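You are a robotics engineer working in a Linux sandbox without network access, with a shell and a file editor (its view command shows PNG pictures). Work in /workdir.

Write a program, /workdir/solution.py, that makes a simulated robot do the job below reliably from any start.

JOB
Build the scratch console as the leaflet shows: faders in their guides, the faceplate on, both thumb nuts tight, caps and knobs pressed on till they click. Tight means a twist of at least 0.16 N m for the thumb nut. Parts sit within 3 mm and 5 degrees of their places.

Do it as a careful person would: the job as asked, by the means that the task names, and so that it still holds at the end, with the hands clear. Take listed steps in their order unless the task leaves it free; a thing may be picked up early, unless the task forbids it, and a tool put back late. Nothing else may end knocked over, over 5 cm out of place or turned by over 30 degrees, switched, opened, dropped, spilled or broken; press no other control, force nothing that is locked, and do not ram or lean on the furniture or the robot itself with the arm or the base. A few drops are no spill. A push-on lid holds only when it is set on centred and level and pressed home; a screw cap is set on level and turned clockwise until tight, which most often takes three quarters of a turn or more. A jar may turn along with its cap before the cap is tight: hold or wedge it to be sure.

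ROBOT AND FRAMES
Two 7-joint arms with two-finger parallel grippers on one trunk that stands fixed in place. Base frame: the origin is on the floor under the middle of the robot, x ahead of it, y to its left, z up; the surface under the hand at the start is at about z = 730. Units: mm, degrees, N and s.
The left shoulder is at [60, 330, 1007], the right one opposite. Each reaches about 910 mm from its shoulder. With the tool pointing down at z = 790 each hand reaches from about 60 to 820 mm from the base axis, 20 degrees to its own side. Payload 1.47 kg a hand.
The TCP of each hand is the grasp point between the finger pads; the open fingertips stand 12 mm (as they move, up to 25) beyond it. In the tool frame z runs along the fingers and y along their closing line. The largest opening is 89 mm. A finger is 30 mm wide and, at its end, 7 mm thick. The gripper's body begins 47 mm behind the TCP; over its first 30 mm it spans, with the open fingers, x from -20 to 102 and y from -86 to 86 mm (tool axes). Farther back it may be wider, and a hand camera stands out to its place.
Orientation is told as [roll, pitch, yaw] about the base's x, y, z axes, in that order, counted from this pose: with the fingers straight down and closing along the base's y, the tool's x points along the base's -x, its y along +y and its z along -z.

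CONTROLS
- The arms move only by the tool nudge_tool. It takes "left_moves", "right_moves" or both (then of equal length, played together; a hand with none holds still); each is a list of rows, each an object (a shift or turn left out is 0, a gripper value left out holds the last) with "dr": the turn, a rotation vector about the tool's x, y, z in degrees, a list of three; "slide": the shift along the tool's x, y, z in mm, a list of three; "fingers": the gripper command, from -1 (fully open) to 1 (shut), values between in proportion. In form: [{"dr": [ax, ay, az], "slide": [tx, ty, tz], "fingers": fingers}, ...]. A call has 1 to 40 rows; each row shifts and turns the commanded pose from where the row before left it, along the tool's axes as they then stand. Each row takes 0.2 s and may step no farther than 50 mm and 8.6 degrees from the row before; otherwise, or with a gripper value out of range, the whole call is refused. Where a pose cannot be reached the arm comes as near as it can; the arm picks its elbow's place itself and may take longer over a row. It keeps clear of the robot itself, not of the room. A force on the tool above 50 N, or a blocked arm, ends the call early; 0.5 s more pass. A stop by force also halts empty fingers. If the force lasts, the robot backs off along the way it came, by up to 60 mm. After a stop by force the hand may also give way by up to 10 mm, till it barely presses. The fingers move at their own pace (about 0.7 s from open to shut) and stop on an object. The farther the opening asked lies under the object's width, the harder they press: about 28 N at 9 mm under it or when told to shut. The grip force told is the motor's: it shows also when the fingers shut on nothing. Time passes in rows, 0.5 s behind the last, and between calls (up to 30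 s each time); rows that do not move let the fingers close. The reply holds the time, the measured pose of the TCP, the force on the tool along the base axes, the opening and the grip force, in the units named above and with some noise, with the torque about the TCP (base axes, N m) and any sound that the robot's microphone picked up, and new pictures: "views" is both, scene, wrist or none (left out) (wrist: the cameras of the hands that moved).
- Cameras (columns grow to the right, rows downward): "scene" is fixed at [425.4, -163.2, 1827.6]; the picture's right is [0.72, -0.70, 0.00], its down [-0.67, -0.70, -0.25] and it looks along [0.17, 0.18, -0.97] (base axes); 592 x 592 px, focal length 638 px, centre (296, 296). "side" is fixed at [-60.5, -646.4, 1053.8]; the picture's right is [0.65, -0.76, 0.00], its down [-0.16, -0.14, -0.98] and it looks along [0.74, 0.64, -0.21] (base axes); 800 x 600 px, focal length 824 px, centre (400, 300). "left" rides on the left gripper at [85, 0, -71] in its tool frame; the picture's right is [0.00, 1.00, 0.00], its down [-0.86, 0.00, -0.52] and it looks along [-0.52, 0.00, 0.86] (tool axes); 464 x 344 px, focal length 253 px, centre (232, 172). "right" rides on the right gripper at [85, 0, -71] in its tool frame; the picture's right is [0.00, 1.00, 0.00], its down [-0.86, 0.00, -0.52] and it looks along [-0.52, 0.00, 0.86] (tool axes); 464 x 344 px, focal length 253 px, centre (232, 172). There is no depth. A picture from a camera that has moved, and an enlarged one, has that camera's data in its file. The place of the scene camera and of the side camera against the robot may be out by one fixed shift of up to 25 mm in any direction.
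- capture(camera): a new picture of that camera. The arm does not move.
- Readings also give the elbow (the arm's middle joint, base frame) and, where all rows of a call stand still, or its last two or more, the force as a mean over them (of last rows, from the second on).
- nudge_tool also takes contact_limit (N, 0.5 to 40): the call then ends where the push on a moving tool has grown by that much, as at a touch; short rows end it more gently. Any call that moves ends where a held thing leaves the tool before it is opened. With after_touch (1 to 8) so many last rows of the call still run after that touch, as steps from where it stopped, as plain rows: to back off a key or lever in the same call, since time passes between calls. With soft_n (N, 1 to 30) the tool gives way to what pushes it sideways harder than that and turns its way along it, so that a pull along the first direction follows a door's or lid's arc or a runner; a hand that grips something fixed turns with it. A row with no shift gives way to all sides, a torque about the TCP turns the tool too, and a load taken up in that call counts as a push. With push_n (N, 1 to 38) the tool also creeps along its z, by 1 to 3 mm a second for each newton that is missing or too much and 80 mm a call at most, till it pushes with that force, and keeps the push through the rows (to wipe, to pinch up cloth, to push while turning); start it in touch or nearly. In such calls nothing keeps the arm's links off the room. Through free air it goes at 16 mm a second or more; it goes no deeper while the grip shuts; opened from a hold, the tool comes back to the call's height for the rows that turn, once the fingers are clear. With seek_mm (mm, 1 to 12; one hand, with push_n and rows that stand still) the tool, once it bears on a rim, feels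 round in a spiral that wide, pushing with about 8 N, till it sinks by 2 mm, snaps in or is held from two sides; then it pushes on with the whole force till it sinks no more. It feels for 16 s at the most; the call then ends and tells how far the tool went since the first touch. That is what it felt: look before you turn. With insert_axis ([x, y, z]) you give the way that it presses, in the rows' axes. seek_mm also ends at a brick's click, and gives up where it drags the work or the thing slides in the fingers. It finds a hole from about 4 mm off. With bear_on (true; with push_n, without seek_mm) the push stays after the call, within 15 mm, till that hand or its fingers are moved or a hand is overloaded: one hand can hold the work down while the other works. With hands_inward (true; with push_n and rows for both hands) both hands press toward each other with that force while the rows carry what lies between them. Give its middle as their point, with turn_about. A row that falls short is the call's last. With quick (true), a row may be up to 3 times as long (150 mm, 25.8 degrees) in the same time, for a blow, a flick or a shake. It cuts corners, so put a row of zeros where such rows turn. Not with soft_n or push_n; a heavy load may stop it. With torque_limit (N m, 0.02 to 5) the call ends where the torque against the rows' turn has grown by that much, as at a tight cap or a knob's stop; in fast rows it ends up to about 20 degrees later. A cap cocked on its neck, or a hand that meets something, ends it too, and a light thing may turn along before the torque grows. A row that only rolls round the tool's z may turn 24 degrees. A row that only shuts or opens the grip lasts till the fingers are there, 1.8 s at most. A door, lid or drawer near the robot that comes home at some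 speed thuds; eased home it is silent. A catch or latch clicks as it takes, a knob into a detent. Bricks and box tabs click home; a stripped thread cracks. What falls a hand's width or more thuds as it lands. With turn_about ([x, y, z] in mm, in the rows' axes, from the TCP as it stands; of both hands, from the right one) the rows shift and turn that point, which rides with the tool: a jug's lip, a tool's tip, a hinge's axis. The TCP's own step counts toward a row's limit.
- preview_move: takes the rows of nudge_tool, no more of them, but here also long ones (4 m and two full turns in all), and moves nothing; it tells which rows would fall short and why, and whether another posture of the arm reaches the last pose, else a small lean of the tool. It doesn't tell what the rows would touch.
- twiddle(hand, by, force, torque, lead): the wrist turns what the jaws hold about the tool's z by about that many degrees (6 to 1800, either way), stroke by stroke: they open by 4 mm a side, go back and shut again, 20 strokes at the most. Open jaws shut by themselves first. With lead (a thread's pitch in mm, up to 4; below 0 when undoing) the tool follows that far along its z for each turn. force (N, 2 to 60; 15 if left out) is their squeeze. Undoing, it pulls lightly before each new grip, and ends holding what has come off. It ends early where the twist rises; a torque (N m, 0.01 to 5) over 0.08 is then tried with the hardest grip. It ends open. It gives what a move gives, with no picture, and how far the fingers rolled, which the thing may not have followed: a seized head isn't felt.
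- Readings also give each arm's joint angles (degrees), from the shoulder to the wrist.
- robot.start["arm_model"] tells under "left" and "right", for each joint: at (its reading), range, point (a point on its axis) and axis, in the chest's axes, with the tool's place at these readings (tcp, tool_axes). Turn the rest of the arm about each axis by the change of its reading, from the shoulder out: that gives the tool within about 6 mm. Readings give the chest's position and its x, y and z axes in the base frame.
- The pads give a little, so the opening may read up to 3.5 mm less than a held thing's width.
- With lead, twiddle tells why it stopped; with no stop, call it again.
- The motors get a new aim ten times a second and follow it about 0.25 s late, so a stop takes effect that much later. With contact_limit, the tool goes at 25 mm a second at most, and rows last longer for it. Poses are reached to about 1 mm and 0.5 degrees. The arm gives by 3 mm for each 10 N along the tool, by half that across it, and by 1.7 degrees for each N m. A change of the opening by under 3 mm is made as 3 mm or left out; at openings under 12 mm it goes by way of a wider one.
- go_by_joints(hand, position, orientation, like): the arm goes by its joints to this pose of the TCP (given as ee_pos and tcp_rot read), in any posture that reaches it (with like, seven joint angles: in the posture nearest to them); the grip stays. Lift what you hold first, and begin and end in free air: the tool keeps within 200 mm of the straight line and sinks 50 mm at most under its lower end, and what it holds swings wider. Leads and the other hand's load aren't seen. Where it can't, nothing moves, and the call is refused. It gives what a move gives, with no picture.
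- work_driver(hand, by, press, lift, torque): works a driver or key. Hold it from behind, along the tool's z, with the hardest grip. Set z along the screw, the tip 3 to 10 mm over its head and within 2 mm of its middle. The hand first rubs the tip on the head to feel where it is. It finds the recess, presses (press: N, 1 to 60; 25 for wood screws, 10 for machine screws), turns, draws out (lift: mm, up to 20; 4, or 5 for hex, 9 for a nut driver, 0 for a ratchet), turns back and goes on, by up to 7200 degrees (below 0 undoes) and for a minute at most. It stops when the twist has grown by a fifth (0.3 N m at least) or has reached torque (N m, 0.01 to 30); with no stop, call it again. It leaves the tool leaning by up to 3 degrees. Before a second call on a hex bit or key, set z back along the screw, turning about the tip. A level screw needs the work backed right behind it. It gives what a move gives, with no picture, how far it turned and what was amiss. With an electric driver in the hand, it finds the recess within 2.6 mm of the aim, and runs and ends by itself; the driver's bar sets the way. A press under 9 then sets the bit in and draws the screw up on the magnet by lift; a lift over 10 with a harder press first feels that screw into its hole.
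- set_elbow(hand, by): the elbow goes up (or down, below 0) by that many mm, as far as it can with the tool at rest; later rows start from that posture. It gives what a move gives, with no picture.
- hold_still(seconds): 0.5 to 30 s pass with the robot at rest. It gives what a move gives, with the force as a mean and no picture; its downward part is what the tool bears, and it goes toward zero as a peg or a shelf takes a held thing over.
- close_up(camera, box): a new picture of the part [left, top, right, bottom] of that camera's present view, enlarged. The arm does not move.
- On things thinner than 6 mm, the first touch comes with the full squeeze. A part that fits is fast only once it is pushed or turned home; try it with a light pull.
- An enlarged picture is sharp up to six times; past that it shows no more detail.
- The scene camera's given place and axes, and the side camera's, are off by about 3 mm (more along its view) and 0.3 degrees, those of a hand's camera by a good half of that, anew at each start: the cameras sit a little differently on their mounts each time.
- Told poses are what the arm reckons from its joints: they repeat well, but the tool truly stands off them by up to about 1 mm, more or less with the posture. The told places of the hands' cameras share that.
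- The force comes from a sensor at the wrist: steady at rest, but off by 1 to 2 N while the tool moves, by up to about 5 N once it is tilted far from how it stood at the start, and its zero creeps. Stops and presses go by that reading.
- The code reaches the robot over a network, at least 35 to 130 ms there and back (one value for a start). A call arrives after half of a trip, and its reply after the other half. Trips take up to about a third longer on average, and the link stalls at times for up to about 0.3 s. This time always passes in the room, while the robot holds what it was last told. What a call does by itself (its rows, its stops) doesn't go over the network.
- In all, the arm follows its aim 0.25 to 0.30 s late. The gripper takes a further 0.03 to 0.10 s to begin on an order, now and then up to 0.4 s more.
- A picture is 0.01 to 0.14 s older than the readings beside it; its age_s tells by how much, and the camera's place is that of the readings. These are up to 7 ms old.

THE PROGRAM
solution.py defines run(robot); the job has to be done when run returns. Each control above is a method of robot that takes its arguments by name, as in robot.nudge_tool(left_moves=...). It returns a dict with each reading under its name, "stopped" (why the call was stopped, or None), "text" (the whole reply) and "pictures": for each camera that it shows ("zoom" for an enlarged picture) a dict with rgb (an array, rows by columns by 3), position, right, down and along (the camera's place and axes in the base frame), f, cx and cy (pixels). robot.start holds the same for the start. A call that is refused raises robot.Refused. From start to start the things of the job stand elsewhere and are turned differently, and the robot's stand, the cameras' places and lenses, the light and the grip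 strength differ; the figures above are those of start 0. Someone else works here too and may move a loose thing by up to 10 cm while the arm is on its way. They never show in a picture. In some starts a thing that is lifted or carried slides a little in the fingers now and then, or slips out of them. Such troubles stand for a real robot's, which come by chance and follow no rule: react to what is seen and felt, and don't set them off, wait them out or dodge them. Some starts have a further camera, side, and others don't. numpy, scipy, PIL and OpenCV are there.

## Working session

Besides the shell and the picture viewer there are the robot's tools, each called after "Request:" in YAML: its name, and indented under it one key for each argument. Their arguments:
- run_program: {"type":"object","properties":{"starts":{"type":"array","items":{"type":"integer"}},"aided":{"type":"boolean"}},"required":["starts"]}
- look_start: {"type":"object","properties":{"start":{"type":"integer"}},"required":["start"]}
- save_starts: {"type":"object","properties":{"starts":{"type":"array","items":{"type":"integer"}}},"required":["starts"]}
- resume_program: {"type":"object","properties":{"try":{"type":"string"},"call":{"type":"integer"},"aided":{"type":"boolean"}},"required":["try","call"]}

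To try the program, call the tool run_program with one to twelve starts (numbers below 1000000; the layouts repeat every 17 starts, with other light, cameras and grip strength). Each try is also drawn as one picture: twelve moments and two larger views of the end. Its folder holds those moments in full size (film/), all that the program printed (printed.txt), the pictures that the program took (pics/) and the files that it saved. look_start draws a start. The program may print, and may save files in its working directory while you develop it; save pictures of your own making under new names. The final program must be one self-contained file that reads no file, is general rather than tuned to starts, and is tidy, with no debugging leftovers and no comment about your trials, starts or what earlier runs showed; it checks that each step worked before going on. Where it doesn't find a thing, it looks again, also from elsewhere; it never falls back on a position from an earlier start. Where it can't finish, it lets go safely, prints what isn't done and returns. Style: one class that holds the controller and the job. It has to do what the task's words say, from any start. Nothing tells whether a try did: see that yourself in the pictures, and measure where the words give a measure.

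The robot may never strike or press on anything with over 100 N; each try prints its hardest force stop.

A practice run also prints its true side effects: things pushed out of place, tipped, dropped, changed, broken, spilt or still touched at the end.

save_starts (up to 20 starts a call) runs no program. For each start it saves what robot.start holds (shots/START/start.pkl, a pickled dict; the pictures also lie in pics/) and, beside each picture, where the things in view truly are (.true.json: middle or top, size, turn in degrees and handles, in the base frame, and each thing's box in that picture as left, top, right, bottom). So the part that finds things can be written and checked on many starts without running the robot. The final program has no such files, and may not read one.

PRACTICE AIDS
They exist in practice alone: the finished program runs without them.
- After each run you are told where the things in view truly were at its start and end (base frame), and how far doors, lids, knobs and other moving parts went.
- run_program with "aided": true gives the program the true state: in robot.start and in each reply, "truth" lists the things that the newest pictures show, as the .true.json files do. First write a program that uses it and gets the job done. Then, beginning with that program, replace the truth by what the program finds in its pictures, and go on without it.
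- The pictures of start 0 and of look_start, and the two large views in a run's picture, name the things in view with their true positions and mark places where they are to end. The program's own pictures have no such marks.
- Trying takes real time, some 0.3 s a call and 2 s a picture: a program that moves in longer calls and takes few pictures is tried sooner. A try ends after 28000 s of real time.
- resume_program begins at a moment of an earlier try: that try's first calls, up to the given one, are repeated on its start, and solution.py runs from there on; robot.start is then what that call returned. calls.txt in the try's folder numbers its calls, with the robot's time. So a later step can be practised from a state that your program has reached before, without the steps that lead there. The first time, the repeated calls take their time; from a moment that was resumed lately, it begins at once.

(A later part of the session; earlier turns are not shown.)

```bash
cd /workdir; cat src/b_vision.py
```

```text
# --------------------------------------------------------------------------------------- vision

def make_view(rgb, T, f, cx, cy, screens=()):
    """A picture from a camera at pose T; `screens` are things that may hide what is sought."""
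    rgb = np.asarray(rgb, np.float32)
    view = SimpleNamespace(rgb=rgb, soft=cv2.GaussianBlur(np.sqrt(rgb + 10), (0, 0), 0.9), T=T,
                           f=f, centre=np.array([cx, cy]), screens=list(screens))
    view.screened = silhouette(view, screens, 1.0)
    return view


def project(view, points):
    local = (np.asarray(points, float) - view.T[:3, 3]) @ view.T[:3, :3]
    return view.centre + view.f * local[..., :2] / np.maximum(local[..., 2:], 1.0)


def rays(view, pixels):
    flat = (np.asarray(pixels, float) - view.centre) / view.f
    return np.concatenate([flat, np.ones_like(flat[..., :1])], -1) @ view.T[:3, :3].T


def on_level(view, pixels, z):
    ray = rays(view, pixels)
    return view.T[:3, 3] + ray * (z - view.T[2, 3]) / np.minimum(ray[..., 2:], -1e-3)


def in_picture(view, pixels, margin=3):
    size = np.array(view.rgb.shape[1::-1])
    return np.all((pixels > margin) & (pixels < size - margin), -1)


def sample(image, pixels):
    pixels = (pixels - 0.5).astype(np.float32)
    return cv2.remap(image, pixels[..., 0], pixels[..., 1], cv2.INTER_LINEAR,
                     borderMode=cv2.BORDER_REPLICATE)


def hidden(points, eye, things, swell=0.0):
    """Which points have one of the things between them and the eye."""
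    out = np.zeros(len(points), bool)
    for T, pieces in things:
        start = (points - T[:3, 3]) @ T[:3, :3]
        way = (eye - points) @ T[:3, :3] + 1e-9
        for p in solids(pieces):
            half = p.half - 0.25 - 0.45 * p.bevel + swell
            a, b = (p.centre - half - start) / way, (p.centre + half - start) / way
            near, far = np.maximum(np.minimum(a, b).max(1), 0), np.maximum(a, b).min(1)
            hit = (near < far) & (near < 0.8)
            if p.corner == p.half[0]:
                off, flat = (start - p.centre)[:, :2], way[:, :2]
                closest = np.clip(-(off * flat).sum(1) / (flat ** 2).sum(1), near, far)
                hit &= np.hypot(*(off + closest[:, None] * flat).T) < half[0]
            out |= hit
    return out


def piece_edges(p, eye, step):
    """Points and directions of the edges that a piece shows to an eye in its frame."""
    flat, normal = outline(p, step)
    z0, z1 = p.centre[2] - p.half[2], p.centre[2] + p.half[2]
    ahead = ((eye[:2] - flat) * normal).sum(1)
    facing = ahead > 0
    along = np.c_[-normal[:, 1], normal[:, 0], 0 * ahead]
    if p.role in ('top', 'bottom', 'hole'):
        shown = np.full(len(flat), eye[2] < z0 if p.role == 'bottom' else eye[2] > z1)
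        return np.c_[flat, np.where(facing, z1, z0)][shown], along[shown]
    points, directions = [], []
    for z, up in ((z1, 1), (z0, -1)):
        above = (eye[2] - z) * up
        shown = facing != (above > 0)
        slant = np.hypot(ahead, above)
        inward, down = p.bevel * (1 - abs(above) / slant), p.bevel * (1 - abs(ahead) / slant)
        points.append(np.c_[flat - normal * inward[:, None], z - up * down][shown])
        directions.append(along[shown])
    count = int((z1 - z0 - 2 * p.bevel) / step)
    heights = z0 + p.bevel + (np.arange(count) + 0.5) * (z1 - z0 - 2 * p.bevel) / max(count, 1)
    for signs in itertools.product((-1, 1), repeat=2):
        core = p.centre[:2] + signs * (p.half[:2] - p.corner)
        sight = (eye[:2] - core) * signs
        if sight[0] * sight[1] < 0:
            spot = core + p.corner * abs(sight[::-1]) * signs / np.hypot(*sight)
            points.append(np.c_[np.tile(spot, (count, 1)), heights])
            directions.append(np.tile([0.0, 0, 1], (count, 1)))
    return np.concatenate(points), np.concatenate(directions)


def edges(pieces, T, view, step):
    """The edges of a thing at pose T that a view should show, in the base frame."""
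    eye = view.T[:3, 3]
    found = [piece_edges(p, (eye - T[:3, 3]) @ T[:3, :3], step) for p in pieces
             if p.role != 'block']
    points = apply(T, np.concatenate([f[0] for f in found]))
    directions = np.concatenate([f[1] for f in found]) @ T[:3, :3].T
    shown = ~hidden(points, eye, [(T, pieces)]) & ~hidden(points, eye, view.screens, 1.0)
    return points[shown], directions[shown]


def match(view, points, directions, span):
    """Seeks each edge point in the picture, up to `span` mm to either side.

    Gives the points in view, how far each lies from the edge that was found, the direction in
    which that is measured, and how plain that edge is (0 to 1).
    """
    pixels = project(view, points)
    tangent = project(view, points + 0.1 * directions) - pixels
    scale = np.maximum((points - view.T[:3, 3]) @ view.T[:3, 2], 1.0) / view.f
    length = np.hypot(*tangent.T)
    keep = in_picture(view, pixels) & (length * scale > 0.03)
    if not keep.any():
        return np.zeros((0, 3)), np.zeros(0), np.zeros((0, 3)), np.zeros(0)
    points, pixels, scale = points[keep], pixels[keep], scale[keep]
    tangent = tangent[keep] / length[keep, None]
    normal = tangent[:, ::-1] * (1, -1)
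    reach = max(1.5, span / np.median(scale))
    steps = np.arange(-np.ceil(reach) - 1, np.ceil(reach) + 1.01, 0.5)
    line = pixels[:, None] + steps[:, None] * normal[:, None]
    profile = sum(sample(view.soft, line + k * tangent[:, None]) for k in (-1.5, 0, 1.5)) / 3
    slope = np.linalg.norm(profile[:, 2:] - profile[:, :-2], axis=2)
    peaks = slope[:, 1:-1] * (slope[:, 1:-1] >= slope[:, 2:]) * (slope[:, 1:-1] > slope[:, :-2])
    best = (np.sqrt(peaks) * np.exp(-(steps[2:-2] / reach) ** 2)).argmax(1)
    rows = np.arange(len(best))
    a, b, c = (slope[rows, best + k] for k in range(3))
    offset = steps[best + 2] + np.clip(0.25 * (a - c) / np.minimum(a - 2 * b + c, -1e-6), -0.5, 0.5)
    found = pixels + offset[:, None] * normal
    across = np.cross(rays(view, found), rays(view, found + tangent))
    across /= np.linalg.norm(across, axis=1, keepdims=True)
    plain = np.clip(peaks[rows, best] / 0.25 - 0.5, 0, 1)
    return points, ((points - view.T[:3, 3]) * across).sum(1), across, plain


def grain(view, T):
    """The size of one pixel at a pose."""
    return distance(T, view.T) / view.f


def refine(views, pieces, T, freedom, spans, axes=np.eye(3), mount=None):
    """Fits a thing's pose to the edges in the views.

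    `freedom` holds the likely size of its three shifts and three turns, along `axes`. With
    `mount`, the same for the camera's seat on the hand, that is fitted too and the views follow.
    Gives the pose and the change of the seat.
    """
    sigma = np.r_[freedom, np.zeros(6) if mount is None else mount] + 1e-6
    total, seat = np.zeros(12), np.eye(4)
    for span in spans:
        rows, gaps, weights = [], [], []
        middle = apply(T, pieces[0].centre)
        for view in views:
            size = grain(view, T)
            points, gap, across, plain = match(view, *edges(pieces, T, view, 4 * size), span)
            eye, camera = view.T[:3, 3], view.T[:3, :3]
            rows.append(np.c_[across @ axes, np.radians(np.cross(points - middle, across)) @ axes,
                              -across @ camera,
                              -np.radians(np.cross(points - eye, across)) @ camera])
            gaps.append(gap)
            weights.append(plain)
        rows, gaps, weights = (np.concatenate(a) for a in (rows, gaps, weights))
        change = np.zeros(12)
        for width in (span, span / 2, span / 3, span / 4, span / 4):
            w = weights / (width ** 2 + (gaps + rows @ change) ** 2) / 10
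            change = -np.linalg.solve(rows.T * w @ rows + np.diag(sigma ** -2),
                                      rows.T * w @ gaps + total / sigma ** 2)
        total += change
        T = pose(*middle + axes @ change[:3]) @ turn(*axes @ change[3:6]) @ pose(*-middle) @ T
        if mount is not None:
            move = pose(*change[6:9]) @ turn(*change[9:])
            seat = seat @ move
            for view in views:
                view.T = view.T @ move
    return T, seat


def support(views, pieces, T):
    """The share of a thing's edges that the views bear out, and the length of its edges in view."""
    good = length = 0.0
    for view in views:
        size = grain(view, T)
        slack = max(0.55, 0.8 * size)
        _, gap, _, plain = match(view, *edges(pieces, T, view, 3 * size), 2 * slack)
        good += 3 * size * (plain * np.exp(-(gap / slack) ** 4)).sum()
        length += 3 * size * len(gap)
    return good / max(length, 1e-6), length


def search(view, pieces, rest, period, centre, radius):
    """The likeliest poses of a thing that rests as `rest` within `radius` of `centre`."""
    size = np.linalg.norm(pieces[0].half[:2]) + pieces[0].half[2]
    cell = max(size / 30, 1.2 * grain(view, pose(*centre)))
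    reach, rim = int(radius / cell), int((1.4 * size + 25) / cell)
    middle = centre + apply(rest, pieces[0].centre) + (0, 0, abs(rest[2, :3]) @ pieces[0].half)
    top = middle[2]
    ticks = np.arange(-reach - rim, reach + rim + 1) * cell
    grid = middle + np.stack(np.meshgrid(ticks, ticks, [0.0], indexing='ij'), -1)[:, :, 0]
    pixels = project(view, grid)
    blur = 0.5 * cell / grain(view, pose(*middle))
    flat = sample(cv2.GaussianBlur(view.soft, (0, 0), blur), pixels)
    gx, gy = np.gradient(flat, axis=(0, 1))
    answers = []
    for angle in np.radians(np.arange(12) * 15):
        across = np.linalg.norm(gx * np.cos(angle) + gy * np.sin(angle), axis=2)
        along = np.linalg.norm(gy * np.cos(angle) - gx * np.sin(angle), axis=2)
        answer = np.maximum(across - 2 * along, 0)
        answer = cv2.dilate((answer / (answer + 0.3)).astype(np.float32), np.ones((2, 2)))
        answers.append(np.where(in_picture(view, pixels, 0), answer - 0.35, np.float32(0)))
    windows = sliding_window_view(np.array(answers), (2 * reach + 1,) * 2, axis=(1, 2))
    bare = SimpleNamespace(T=view.T, screens=[])
    found = []
    for yaw in np.arange(0, max(period, 1), min(15, np.degrees(2.5 * cell / size))):
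        points, directions = edges(pieces, pose(*centre, yaw) @ rest, bare, 2.5 * cell)
        spots = on_level(view, project(view, points), top)
        ahead = on_level(view, project(view, points + 0.1 * directions), top) - spots
        slots = np.round(np.degrees(np.arctan2(ahead[:, 1], ahead[:, 0])) / 15 + 6).astype(int) % 12
        i, j = np.clip(np.round((spots - middle)[:, :2] / cell).astype(int) + rim, 0, 2 * rim).T
        votes = windows[slots, i, j].sum(0)
        best = np.unravel_index(votes.argmax(), votes.shape)
        shift = (np.array(best) - reach - 0.5) * cell
        found.append((votes[best] * cell, pose(*centre + np.r_[shift, 0], yaw) @ rest))
    return sorted(found, key=lambda f: -f[0]), cell


def fit_pose(views, pieces, T, freedom, spans, axes=np.eye(3)):
    """A fitted pose with the share of its edges that is borne out, and its merit as a find."""
    T, _ = refine(views, pieces, T, freedom, spans, axes)
    share, length = support(views, pieces, T)
    return SimpleNamespace(T=T, share=share, merit=(share - 0.5) * length)


def fit_level(view, pieces, T, span, period=360):
    """Fits a thing that rests on a level surface."""
    spans = np.geomspace(span, max(0.5, 0.6 * grain(view, T)), 5)
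    rise = pieces[0].half.max() / 50
    return fit_pose([view], pieces, T, (30, 30, rise, 0, 0, 20 if period else 0), spans)


def fit_tilted(views, pieces, guesses):
    """Free fits of a thing that may lean on others, from level guesses and from tilted ones."""
    size = np.linalg.norm(pieces[0].half)
    tip = min(35, 2400 / size)

    def fit(T, x=0.0, y=0.0):
        centre = apply(T, pieces[0].centre)
        return fit_pose(views, pieces, pose(*centre) @ turn(x, y) @ pose(*-centre) @ T,
                        (10, 10, 10, 15, 15, 15), np.geomspace(2 + size / 6, 0.7, 10))

    fits = sorted(map(fit, guesses), key=lambda found: -found.merit)
    return fits + [fit(found.T, *tip * unit(side)[:2])
                   for found in fits[:4] for side in range(0, 360, 60)]


def locate(view, pieces, rests, centre, radius):
    """Fits of a thing that rests within `radius` of `centre` on a level surface, best first."""
    fits = []
    for rest, period in rests:
        guesses, cell = search(view, pieces, rest, period, centre, radius)
        tried = []
        for _, T in guesses[:12]:
            if len(tried) < 2 and all(angle_between(T, other) > 40 for other in tried):
                tried.append(T)
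                fits.append(fit_level(view, pieces, T, 3 * cell, period))
    return sorted(fits, key=lambda fit: -fit.merit)


def polygon_mask(view, points):
    mask = np.zeros(view.rgb.shape[:2], np.uint8)
    pixels = np.clip(project(view, points) - 0.5, -20000, 20000).round().astype(np.int32)
    return cv2.fillConvexPoly(mask, cv2.convexHull(pixels), 1) > 0


def silhouette(view, things, swell=0.0):
    """The pixels that the things cover."""
    mask = np.zeros(view.rgb.shape[:2], bool)
    for T, pieces in things:
        for p in solids(pieces):
            core, rim = p.half[:2] - p.corner, p.corner + swell
            ring = np.array([np.sign(u) * core + rim * u for u in
                             (unit(angle)[:2] for angle in np.arange(15, 360, 30))])
            points = apply(T, np.concatenate([np.c_[ring, np.full(12, side * (p.half[2] + swell))]
                                              for side in (-1, 1)]) + p.centre)
            if ((points - view.T[:3, 3]) @ view.T[:3, 2]).min() > 5:
                mask |= polygon_mask(view, points)
    return mask


def tones(view):
    """The redness, yellowness and brightness of each pixel, on a log scale."""
    red, green, blue = np.log(cv2.GaussianBlur(view.rgb, (0, 0), 0.8) + 8).transpose(2, 0, 1)
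    return np.dstack([red - green, green - blue, green])


def wood_tone(view):
    tone = tones(view)
    return np.median(tone[np.all(tone > (0.0, 0.15, np.log(50)), -1)], axis=0)


def bare_table(view, wood):
    """Which pixels show the table: those that are smooth and have the tone of its `wood`."""
    red, yellow, bright = (tones(view) - wood).transpose(2, 0, 1)
    kernel = np.ones((3, 3), np.uint8)
    fine = cv2.GaussianBlur(np.log(view.rgb[..., 1] + 8), (0, 0), 0.5)
    rough = cv2.morphologyEx(fine, cv2.MORPH_GRADIENT, kernel) > 0.3
    return opened((abs(red) < 0.06) & (abs(yellow) < 0.14) & (bright > -1.0) & ~rough, 3)


def is_board(tone):
    """Which pixels show the green circuit board, by their tone counted from that of the wood."""
    return (tone[..., 0] < -0.4) & (tone[..., 1] > -0.3)


def has_colours_of(kind, view, wood, T):
    """Whether the view shows the colours of a kind of part where one at pose T would be."""
    tone = tones(view) - wood
    shape = silhouette(view, [(T, SHAPES[kind])]) & ~view.screened
    rim = silhouette(view, [(T, SHAPES[kind])], 8.0) & ~shape & ~view.screened
    inner = tone[shape]
    if (len(inner) < 20 or bare_table(view, wood)[shape].mean() > 0.6
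            or is_board(inner).mean() > 0.35):
        return False
    red, yellow = inner[:, 0] + 0.11, inner[:, 1] + 0.37
    hue = np.degrees(np.arctan2(yellow, red))[(np.hypot(red, yellow) > 0.6) | (red > 0.35)]
    counts = np.histogram(hue, (-25, 25, 62, 100))[0]
    if counts.max() > 0.12 * len(inner):
        return kind == ('crossfader cap', 'master knob', 'thumb nut')[counts.argmax()]
    around = np.median(tone[rim, 2]) if rim.any() else 0.0
    dark, light = np.percentile(inner[:, 2], (15, 70)) - around
    return {'filter knob': dark < -0.5, 'channel cap': light > -0.75}.get(
        kind, kind.endswith(('fader', 'plate')))


def recognise(view, wood, kinds, centre, radius):
    """The part of one of these kinds that best explains the edges and colours near a point."""
    fits = [SimpleNamespace(kind=kind, **vars(fit)) for kind in kinds
            for fit in locate(view, SHAPES[kind], RESTS[kind], centre, radius) if fit.share > 0.62]
    return next((fit for fit in sorted(fits, key=lambda fit: -fit.merit)
                 if has_colours_of(fit.kind, view, wood, fit.T)), None)


def patches(view, mask):
    """The patches of a mask as they lie on the table: middle, area, radius, and whether whole."""
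    mask = opened(mask, 3).astype(np.uint8)
    screened = cv2.dilate(view.screened.astype(np.uint8), np.ones((5, 5), np.uint8))
    for contour in cv2.findContours(mask, cv2.RETR_EXTERNAL, cv2.CHAIN_APPROX_NONE)[0]:
        columns, rows = contour[:, 0].T
        pixels = contour[:, 0] + 0.5
        points = on_level(view, pixels, TABLE + 12)[:, :2].astype(np.float32)
        centre, radius = cv2.minEnclosingCircle(points)
        yield SimpleNamespace(
            centre=np.r_[centre, TABLE], area=cv2.contourArea(points), radius=radius,
            whole=in_picture(view, pixels).all() and not screened[rows, columns].any())


def opened(mask, size):
    kernel = np.ones((size, size), np.uint8)
    return cv2.morphologyEx(mask.astype(np.uint8), cv2.MORPH_OPEN, kernel) > 0


def largest(mask):
    """The largest connected region of a mask."""
    count, labels, stats, _ = cv2.connectedComponentsWithStats(mask.astype(np.uint8))
    return labels == 1 + stats[1:, cv2.CC_STAT_AREA].argmax() if count > 1 else mask


def map_room(views, things, behind):
    """The table's outline and the fixed things round it, from views in which wood is marked.

    What covers the table beyond x = `behind`, and is none of the `things`, is the leaflet.
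    """
    grid = np.stack(np.meshgrid(np.arange(100, 1200, 4), np.arange(-900, 900, 4), [TABLE],
                                indexing='ij'), -1)[:, :, 0]
    seen, wood = np.zeros((2,) + grid.shape[:2], bool)
    for view in views:
        pixels = project(view, grid)
        covered = view.screened | silhouette(view, things, 8.0)
        shown = in_picture(view, pixels) & (sample(covered.astype(np.float32), pixels) == 0)
        seen |= shown
        wood |= shown & (sample(view.wood.astype(np.float32), pixels) > 0.5)
    hull = cv2.convexHull(np.argwhere(opened(wood, 9))[:, ::-1].astype(np.int32))
    table = grid[hull[:, 0, 1], hull[:, 0, 0], :2].astype(np.float32)
    low, high = table.min(0), table.max(0)
    room = [(pose(z=TABLE), [piece('block', 0, 0, 3000, 3000, -100, GRAZE - MARGIN),
                             piece('block', 0, low[1] - 250, 3000, 100, 0, 1000),
                             piece('block', high[0] + 200, 0, 100, 3000, 0, 1000)])]
    inside = cv2.fillConvexPoly(np.zeros(wood.shape, np.uint8), hull, 1) > 0
    covered = largest(opened(inside & seen & ~wood & (grid[..., 0] > behind), 7))
    columns = np.flatnonzero(covered.any(0))
    if len(columns) > 25:
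        front = grid[covered.argmax(0)[columns], columns]
        depths = {yaw: front @ unit(yaw) for yaw in range(-45, 46)}
        feet = {yaw: front[depth < np.percentile(depth, 5) + 6] for yaw, depth in depths.items()}
        yaw = max(feet, key=lambda yaw: len(feet[yaw]) - 0.01 * abs(yaw))
        foot = feet[yaw]
        half = np.ptp(foot @ unit(yaw + 90)) / 2
        room.append((pose(*(foot[0] + foot[-1]) / 2, yaw) @ turn(y=17),
                     [piece('block', 60, 0, 63, max(half, 420 - half) + 5, -10, 275)]))
    return table, room
```

```bash
cd /workdir; sed -n 1,520p src/c_console.py
```

```text
# ------------------------------------------------------------------------------------ the robot

def camera_pose(picture):
    T = np.eye(4)
    T[:3] = np.transpose([picture[key] for key in ('right', 'down', 'along', 'position')])
    return T


def middle(part):
    return apply(part.T, SHAPES[part.kind][0].centre)


def underside(part):
    return apply(part.T, SKINS[part.kind])[:, 2].min()


def gap_between(part, other):
    return clearance(apply(part.T, SKINS[part.kind]), [(other.T, SHAPES[other.kind])], 100.0)


def hands_for(kind):
    """The hand that fits a kind of part, and the other one."""
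    return ('left', 'right') if kind == 'faceplate' else ('right', 'left')


def upright(part):
    return part.T[2, 2] > 0.8


def lying(part):
    return abs(part.T[2, 2]) < 0.6


class Console:
    """Moves the arms, keeps a map of the table, and builds the console step by step.

    A step that goes wrong raises RuntimeError; the hand is then freed and the step begun anew.
    """

    def __init__(self, robot):
        self.robot, self.now, self.heard = robot, dict(robot.start), ''
        self.hand, self.mount, self.wood, self.calibrated = 'right', {}, {}, set()
        for hand in ('left', 'right'):
            self.mount[hand] = inv(self.tool(hand)) @ camera_pose(robot.start['pictures'][hand])
        self.chest = pose(*robot.start['chest position'])
        self.chest[:3, :3] = np.transpose(robot.start['chest axes'])
        self.table, self.room = None, []        # the table's outline, and what stands fixed
        self.console = self.home = None         # where the chassis is, and where it was found
        self.pieces = list(SHAPES['chassis'])   # the console as far as it is built
        self.parts, self.puzzles = [], []       # loose parts, and spots where something else lies
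        self.bumps = []                         # poses at which the hand met something unseen
        self.held, self.begun, self.done = None, False, []

    # ---- readings and plain moves

    def command(self, control, **arguments):
        reply = getattr(self.robot, control)(**arguments)
        self.now.update(reply)
        self.heard += ' '.join(line for line in reply['text'].splitlines() if 'heard:' in line)
        return reply

    def read(self, name):
        return self.now[f'{self.hand}_{name}']

    def tool(self, hand=None):
        roll, pitch, yaw = self.now[f'{hand or self.hand}_tcp_rot']
        return (pose(*self.now[f'{hand or self.hand}_ee_pos'], yaw) @ turn(y=pitch) @ turn(x=roll)
                @ turn(y=180))

    def nudge(self, rows, **options):
        """Plays the rows; tells whether they ended early at a touch that was asked for."""
        for first in range(0, len(rows), 40):
            moves = {f'{self.hand}_moves': rows[first:first + 40]}
            stopped = self.command('nudge_tool', **moves, **options)['stopped']
            if stopped and ('as was asked' in stopped or 'seek_mm' in options
                            and 'left the tool' not in stopped and 'limit' not in stopped):
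                return True
            if stopped:
                raise RuntimeError(stopped)
        return False

    def follow(self, poses, aim=None, **options):
        """Moves through poses; `aim` is the commanded pose, where a load holds the tool off it."""
        steps = [inv(a) @ b for a, b in zip([self.tool() if aim is None else aim] + poses, poses)]
        rows = [{'slide': T[:3, 3].tolist(), 'dr': turn_vector(T).tolist()} for T in steps]
        return self.nudge(rows + [{}, {}], **options)

    def line(self, goal, step=40.0):
        """Poses on the straight way from the tool to a goal."""
        start = self.tool()
        count = int(max(distance(start, goal) / step, angle_between(start, goal) / 8)) + 1
        shift, twist = goal[:3, 3] - start[:3, 3], turn_vector(inv(start) @ goal)
        return [pose(*shift * t) @ start @ turn(*twist * t)
                for t in np.arange(1, count + 1) / count]

    def feel(self, goal, step=5.0, force=4.0):
        """Goes straight to a goal; tells whether something was touched on the way."""
        return self.follow(self.line(goal, step), contact_limit=force)

    def rise(self, by):
        self.follow(self.line(raised(self.tool(), by), 20))

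    def lower(self, goal, step=5.0, slack=0.0):
        """Goes to a goal on a way that should be free, but for its last `slack` mm."""
        if self.feel(goal, step) and distance(self.tool(), goal) > slack:
            self.bumps.append(goal)
            raise RuntimeError('the hand met something on its way')

    def grip(self, opening):
        self.nudge([{'fingers': float(np.clip(1 - 2 * opening / FULL_OPENING, -1, 1))}, {}])

    # ---- reach and room

    def shoulder(self, hand=None):
        return apply(self.chest, self.robot.start['arm_model'][hand or self.hand]['point'][0])

    def polar(self, point, hand=None):
        """The level distance and the bearing of a point from the shoulder."""
        offset = point - self.shoulder(hand)
        return np.hypot(*offset[:2]), bearing(offset)

    def twist(self, tool, hand=None):
        """How far the camera is turned from pointing away from the shoulder."""
        return wrap(heading_of(tool) - self.polar(apply(tool, (0, 0, -WRIST)), hand)[1])

    def posture(self, tool, hand=None):
        """Joint angles for a pose, well clear of the arm's limits, or None."""
        model = self.robot.start['arm_model'][hand or self.hand]
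        radius, azimuth = self.polar(apply(tool, (0, 0, -WRIST)), hand)
        if not 230 < radius < REACH + 20:
            return None
        side = np.sign(model['axis'][0][2])
        joints = solve_arm(model, inv(self.chest) @ tool,
                           [side * azimuth, 30, 0, 90, 0, 60, -side * self.twist(tool, hand)])
        if joints is None or not (40 < joints[3] < 160 and abs(joints[4]) < 125
                                  and joints[5] > 15 and abs(joints[6]) < 158):
            return None
        return joints

    def reaches(self, tool, hand=None):
        return self.posture(tool, hand) is not None

    def obstacles(self, without=None):
        things = self.room + [(p.T, SHAPES[p.kind]) for p in self.parts if p is not without]
        return things + ([] if self.console is None else [(self.console, self.pieces)])

    def room_for(self, tool, opening, without=None):
        return clearance(apply(tool, gripper_skin(round(opening))), self.obstacles(without))

    def room_with_load(self, tool):
        room = self.room_for(tool, self.read('opening'))
        if self.held:
            load = apply(tool @ self.held.hold, SKINS[self.held.kind])
            room = clearance(load, self.obstacles(), room)
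        return room

    def on_table(self, point, margin=0.0):
        return cv2.pointPolygonTest(self.table, (float(point[0]), float(point[1])), True) > margin

    # ---- long moves

    def arc(self, start, goal, tuck):
        """Poses that swing the wrist round the shoulder, drawn in by `tuck` half way."""
        ends = [np.r_[self.polar(apply(T, (0, 0, -WRIST))), T[2, 3], self.twist(T),
                      turn_vector(inv(tool_pose((0, 0, 0), heading_of(T))) @ T)]
                for T in (start, goal)]
        roll = self.read('joint angles')[6] * np.sign(self.shoulder()[1])
        ends[0][3] = roll + wrap(ends[0][3] - roll)

        def at(t):
            radius, azimuth, z, twist, *tilt = ends[0] + t * (ends[1] - ends[0])
            T = tool_pose((0, 0, z), azimuth + twist) @ turn(*tilt)
            wrist = self.shoulder() + (radius - tuck * np.sin(np.pi * t)) * unit(azimuth)
            T[:2, 3] = wrist[:2] + WRIST * T[:2, 2]
            return T

        fine = [at(t) for t in np.linspace(0, 1, 13)]
        pace = max(max(distance(a, b) / 36, angle_between(a, b) / 7.5)
                   for a, b in zip(fine, fine[1:]))
        return [at(t) for t in np.linspace(0, 1, int(12 * pace) + 2)]

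    def route(self, goal):
        """The lowest way across to above a goal that keeps well clear of everything."""
        start, best, best_room = self.tool(), None, 8.0
        lowest = min(start[2, 3], goal[2, 3])
        for tuck, level in itertools.product((0, 90), np.arange(lowest, TABLE + 380, 20)):
            ends = [raised(T, max(level - T[2, 3], 0)) for T in (start, goal)]
            poses, room = self.arc(*ends, tuck), 22.0
            for T in poses[::-1]:
                room = min(room, self.room_with_load(T)) if room > best_room else room
            if room > best_room and self.reaches(poses[-1]):
                best, best_room = poses, room
            if best_room >= 22:
                break
        if best is None:
            raise RuntimeError('no clear way for the hand')
        return best

    def swing(self, goal):
        """Goes by the joints, through free air, into the usual posture at a pose."""
        joints = self.posture(goal)
        if joints is None:
            raise RuntimeError('a pose is out of reach')
        angles = Rotation.from_matrix((goal @ turn(y=180))[:3, :3]).as_euler('xyz', degrees=True)
        self.command('go_by_joints', hand=self.hand, position=goal[:3, 3].tolist(),
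                     orientation=angles.tolist(), like=joints.tolist())

    def reset_posture(self):
        tool = self.tool()
        self.rise(max(TABLE + 220 - tool[2, 3], 0))
        azimuth = self.polar(tool[:3, 3])[1]
        point = self.shoulder() + 480 * unit(azimuth)
        self.swing(tool_pose(np.r_[point[:2], TABLE + 260], azimuth))

    def travel(self, goal):
        for attempt in range(2):
            if attempt or abs(self.read('joint angles')[2]) > 55 and not self.held:
                self.reset_posture()
            poses = self.route(goal)
            poses = self.line(poses[0], 25) + poses[1:]
            drop = poses[-1][2, 3] - goal[2, 3]
            self.follow(poses + [raised(goal, z) for z in np.arange(0, drop - 1, 25)[::-1]])
            if distance(self.tool(), goal) < 5 and angle_between(self.tool(), goal) < 2.5:
                return
        raise RuntimeError('the hand did not get to its goal')

    def parking(self):
        shoulder = self.shoulder()
        point = shoulder + 400 * unit(20 * np.sign(shoulder[1]))
        return tool_pose(np.r_[point[:2], TABLE + 270], bearing(point - shoulder))

    def use(self, hand):
        if hand != self.hand:
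            self.travel(self.parking())
            self.hand = hand

    # ---- looking

    def view(self, point=None, size=0.0):
        """A picture from the hand's camera; with a point, of `size` mm round it."""
        tool, wide = self.tool(), self.robot.start['pictures'][self.hand]
        camera = tool @ self.mount[self.hand]
        if point is None:
            picture = self.command('capture', camera=self.hand)['pictures'][self.hand]
        else:
            local = apply(inv(camera), point)
            frame = np.array(wide['rgb'].shape[1::-1])
            half = frame / 2 * np.clip(size * wide['f'] / max(local[2], 1) / frame[1], 1 / 6, 1)
            centre = np.clip((wide['cx'], wide['cy']) + wide['f'] * local[:2] / max(local[2], 1),
                             half, frame - half)
            box = np.r_[centre - half, centre + half].round().astype(int).tolist()
            picture = self.command('close_up', camera=self.hand, box=box)['pictures']['zoom']
        screens = [(tool, gripper_shape(self.read('opening')))]
        if self.held:
            screens.append((tool @ self.held.hold, SHAPES[self.held.kind]))
        return make_view(picture['rgb'], camera, picture['f'], picture['cx'], picture['cy'],
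                         screens)

    def view_of(self, kind, T):
        """A close view of a part, of which the console may hide some."""
        main = SHAPES[kind][0]
        view = self.view(apply(T, main.centre), 2 * np.linalg.norm(main.half) + 35)
        view.screens.append((self.console, self.pieces))
        return view

    def aim(self, point, offsets):
        """Brings the camera to one of the offsets from a point, facing it; tells if it could."""
        options = []
        for offset, twist, lean in itertools.product(offsets, range(-120, 121, 30), (0, 15, 30, 45)):
            tool = tool_pose((0, 0, 0), self.polar(point)[1] + twist, lean)
            camera = tool @ self.mount[self.hand]
            tool[:3, 3] = point + offset - camera[:3, 3]
            across, down, depth = -np.asarray(offset) @ camera[:3, :3]
            if abs(across) < 0.55 * depth and -0.45 * depth < down < 0.1 * depth:
                options.append((np.hypot(across, down) / depth + abs(twist) / 300, tool))
        for _, tool in sorted(options, key=lambda option: option[0]):
            if self.reaches(tool) and self.room_with_load(tool) > 20:
                self.travel(tool)
                return True
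        return False

    def look_down(self, x, y, height=400):
        """A wide view from above a spot on the table, or None where the arm can't get there."""
        if self.read('opening') > 30 and not self.held:
            self.grip(20)
        spot = np.array([x, y, TABLE])
        outward = unit(self.polar(spot)[1])
        if not any(self.aim(spot, [height * (outward * slope + (0, 0, 1))])
                   for slope in (0, 0.25, -0.25, 0.55)):
            return None
        view = self.view()
        self.wood.setdefault(self.hand, wood_tone(view))
        return view

    def views_round(self, point, size=1000.0):
        """Views of `size` mm round a point, from above and from three sides."""
        radius, azimuth = self.polar(point)
        nearer = point - max(radius - 580, 0) * unit(azimuth)
        self.grip(20)
        views = [self.view(point, size)
                 for side, slope in ((100, 130), (0, 0), (0, 130), (-100, 130))
                 if self.aim(nearer, [slope * unit(azimuth + side) + (0, 0, 220)])]
        if len(views) < 2:
            raise RuntimeError('a spot could not be seen from two sides')
        return views

    def notice(self, view):
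        """Brings the map of loose parts up to date with a wide view."""
        view.wood = bare_table(view, self.wood[self.hand])
        fixed = view.screened | silhouette(view, self.room[1:] + [(self.console, self.pieces)], 5.0)
        for part in self.parts:
            shape = silhouette(view, [(part.T, SHAPES[part.kind])])
            if (in_picture(view, project(view, middle(part)), 20)
                    and (shape & ~fixed & view.wood).sum() > max(0.75 * shape.sum(), 40)):
                self.forget(part)
        tried = []
        while True:
            known = fixed | silhouette(view, [(p.T, SHAPES[p.kind]) for p in self.parts], 5.0)
            fresh = [patch for patch in patches(view, ~view.wood & ~known)
                     if self.worth_a_look(view, patch)
                     and all(np.linalg.norm(patch.centre - spot) > 6 for spot in tried)]
            if not fresh:
                return
            patch = max(fresh, key=lambda patch: patch.area)
            tried.append(patch.centre)
            if patch.area > 20000:
                kinds, radius, closer = ['faceplate'], 70, view
            else:
                kinds = [k for k in SMALL_KINDS if patch.area > 700 or not k.endswith('fader')]
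                radius = max(14, patch.radius - 10)
                closer = self.view(patch.centre + (0, 0, 10), 2 * patch.radius + 50)
            part = recognise(closer, self.wood[self.hand], kinds, patch.centre, radius)
            if part:
                self.enter(part)
            elif all(np.linalg.norm(patch.centre - spot) > 40 for spot in self.puzzles):
                self.puzzles.append(patch.centre)

    def worth_a_look(self, view, patch):
        slant = np.linalg.norm(patch.centre[:2] - view.T[:2, 3]) / (view.T[2, 3] - TABLE)
        if patch.area > 20000:
            return (self.missing('faceplate') and patch.area < 90000 and slant < 1
                    and (self.hand == 'left' or self.table is not None))
        return (patch.whole and 150 < patch.area < 7000 and patch.radius < 90 and slant < 0.9
                and (self.table is None or self.on_table(patch.centre)))

    def enter(self, part):
        """Puts a part on the map in place of any that would overlap it."""
        part.sure = False
        self.parts = [p for p in self.parts if gap_between(part, p) > -2
                      and np.linalg.norm(middle(p) - middle(part)) > 10] + [part]

    def forget(self, part):
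        self.parts = [p for p in self.parts if p is not part]

    def known(self, kind):
        return [part for part in self.parts if part.kind == kind]

    def missing(self, kind):
        needed = sum(step.kind == kind for step in STEPS[len(self.done):])
        return len(self.known(kind)) + bool(self.held and self.held.kind == kind) < needed

    def plate_on(self):
        return any(step.kind == 'faceplate' for step in self.done)

    def footing(self):
        return raised(self.console, TABLE - self.console[2, 3])

    def fit_console(self, view):
        """Corrects the console's pose from a view; tells whether it is about where it was."""
        view.screens += [(p.T, SHAPES[p.kind]) for p in self.parts]
        fit = fit_pose([view], self.pieces, self.footing(), (10, 10, 0.5, 0, 0, 5),
                       np.geomspace(7, 0.7 * grain(view, self.console), 6))
        if fit.merit > 20:
            self.console = fit.T
        return fit.merit > 20

    def find_console(self):
        """Looks for the console where it was last, then all over the table."""
        spots = [(620, 0), (600, -250), (500, 150), (420, -100)]
        for spot in ([] if self.console is None else [self.console[:2, 3]]) + spots:
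            view = self.look_down(*spot)
            if view is None:
                continue
            board = largest(opened(is_board(tones(view) - self.wood[self.hand]), 3))
            centre, radius = np.r_[spot, TABLE], 150
            if board.sum() > 4000:
                centre = on_level(view, np.argwhere(board).mean(0)[::-1], TABLE + BOARD)
                centre[2], radius = TABLE, 90
            fit = locate(view, self.pieces, RESTS['chassis'], centre, radius)[0]
            if fit.share > 0.55 and fit.merit > 80:
                self.console = fit.T
                return
        raise RuntimeError('the chassis was not found')

    def calibrate(self):
        """Finds how the camera sits on the hand, from views of the console from several sides."""
        views = self.views_round(self.console[:3, 3] + (0, 0, RIM))
        T, seat = refine(views, self.pieces, self.footing(), (10, 10, 0.3, 0, 0, 5),
                         np.geomspace(8, 0.7, 8), mount=(3, 3, 3, 0.4, 0.4, 0.4))
        if support(views, self.pieces, T)[0] < 0.55:
            self.find_console()
            raise RuntimeError('the console is not where it was')
        self.console, self.mount[self.hand] = T, self.mount[self.hand] @ seat
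        self.calibrated.add(self.hand)

    def survey(self):
        """Maps the table, the leaflet, the console and the loose parts."""
        for self.hand in ('left', 'right'):
            self.swing(self.parking())
        self.find_console()
        self.home, views = self.console, []
        for hand, spot in (('left', (580, 340)), ('right', (430, 30)), ('right', (740, 30)),
                           ('right', (740, -340)), ('right', (430, -340))):
            self.use(hand)
            view = self.look_down(*spot)
            if view:
                self.notice(view)
                views.append(view)
        self.table, self.room = map_room(views, self.obstacles(), self.console[0, 3] + 130)

    def study(self, kind, views, spots, levels):
        """Seeks a part that may lie tilted near the spots, in views from several sides."""
        pieces, guesses = SHAPES[kind], []

        def apart(T):
            return clearance(apply(T, [pieces[0].centre]), [(self.console, self.pieces)]) > 3

        for view in views:
            view.screens.append((self.console, self.pieces))
        for spot, level in itertools.product(spots, levels):
            point = np.r_[spot[:2], TABLE + level]
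            clear = [view for view in views if in_picture(view, project(view, point), 40)
                     and not hidden(point[None], view.T[:3, 3], view.screens[:1], 10.0)[0]]
            if clear:
                view = min(clear, key=lambda view: np.linalg.norm(view.T[:2, 3] - point[:2]))
                guesses += [(fit, view) for fit in locate(view, pieces, RESTS[kind], point, 55)[:3]]
        guesses.sort(key=lambda guess: -guess[0].merit)
        likely = (fit.T for fit, view in guesses
                  if apart(fit.T) and has_colours_of(kind, view, self.wood[self.hand], fit.T))
        fits = [fit for fit in fit_tilted(views, pieces, list(itertools.islice(likely, 12)))
                if fit.share > 0.6 and fit.merit > 15 and apart(fit.T)]
        if fits:
            self.enter(SimpleNamespace(kind=kind, T=max(fits, key=lambda fit: fit.merit).T))

    def searches(self, kind):
        """Looks for a kind of part in one way after another, pausing after each."""
        here = self.tool()[:2, 3]
        big = kind == 'faceplate'
        for hand in hands_for(kind):
            self.use(hand)
            self.puzzles, side = [], np.sign(self.shoulder()[1])
            spots = itertools.product((380, 590, 790), side * np.array([420, 170, -80]))
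            for spot in sorted([here, *spots], key=lambda spot: np.linalg.norm(spot - here)):
                view = self.look_down(*spot, 400 if big else 320)
                if view:
                    self.notice(view)
                yield
            tiles = list(itertools.product((-85, 0, 85), (-65, 0, 65), [0]))
            self.study(kind, self.views_round(apply(self.console, (0, 0, RIM))),
                       apply(self.console, tiles), [DECK] if self.plate_on()
                       else [RIM, SHAFT_TOP] if big else [BOARD, GUIDE, RIM])
            yield
            for spot in [spot for spot in self.puzzles if self.polar(spot)[0] < 850][:4]:
                self.study(kind, self.views_round(spot, 1000 if big else 150), [spot],
                           (15, 35) if big else (0, 8))
                yield

    def find(self, kind):
        """The nearest loose part of a kind; if any is missing, that is looked for first."""
        if self.missing(kind):
            for _ in self.searches(kind):
                if not self.missing(kind):
                    break
        if not self.known(kind):
            raise RuntimeError(f'no {kind} was found')
        self.use(hands_for(kind)[0])
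        return min(self.known(kind), key=lambda part: self.polar(middle(part))[0]
                   - 1000 * (underside(part) > TABLE + 20))

    def inspect(self, part):
        """Looks closely at a part; tells whether it lies about as the map had it."""
        self.notice(self.view())
        if not any(p is part for p in self.parts):
            return False
        before, view = middle(part), self.view_of(part.kind, part.T)
        kept = fit_level(view, SHAPES[part.kind], part.T, 4)
        found = recognise(view, self.wood[self.hand], [part.kind],
                          np.r_[before[:2], underside(part)], 15)
        if kept.share > 0.6 and (not found or found.merit < 1.05 * kept.merit + 4):
            found = kept
        if not found:
            self.forget(part)
            return False
        same = found.T[:3, 2] @ part.T[:3, 2] > 0.98
        sight = (view.T[:3, 3] - before) / np.linalg.norm(view.T[:3, 3] - before)
        part.T, part.sure = found.T, part.sure and same or abs(sight @ found.T[:3, 2]) > 0.35
        return found is kept and np.linalg.norm(middle(part) - before) < 6

    # ---- planning grasps

    def closing_lines(self, T, handle):
        """The headings from which a handle can be gripped, each with the width across it."""
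        if handle.corner == handle.half[0] and abs(T[2, 2]) > 0.8:
            azimuth = self.polar(T[:3, 3])[1]
            return [(azimuth + twist, 2 * handle.corner) for twist in range(-120, 121, 20)]
        if handle.corner == handle.half[0]:
            T = T @ pose(yaw=bearing(T[2]))
        return [(bearing(axis) + side, 2 * half) for axis, half in zip(T[:3, :3].T, handle.half)
                for side in (90, -90) if abs(axis[2]) < 0.5 and half < 40]

    def grasps(self, part, leans, heights, allowed=None):
        """The grasps of a part that are in reach and have room, the soundest first.

        `heights` are those of the fingers' lowest corner over the part's underside. A part that
        lies tilted is taken as if it were level, and the hand is tilted with it.
        """
        tilt = inv(levelling(part.kind, part.T, middle(part)))
        T, options = inv(tilt) @ part.T, []
```

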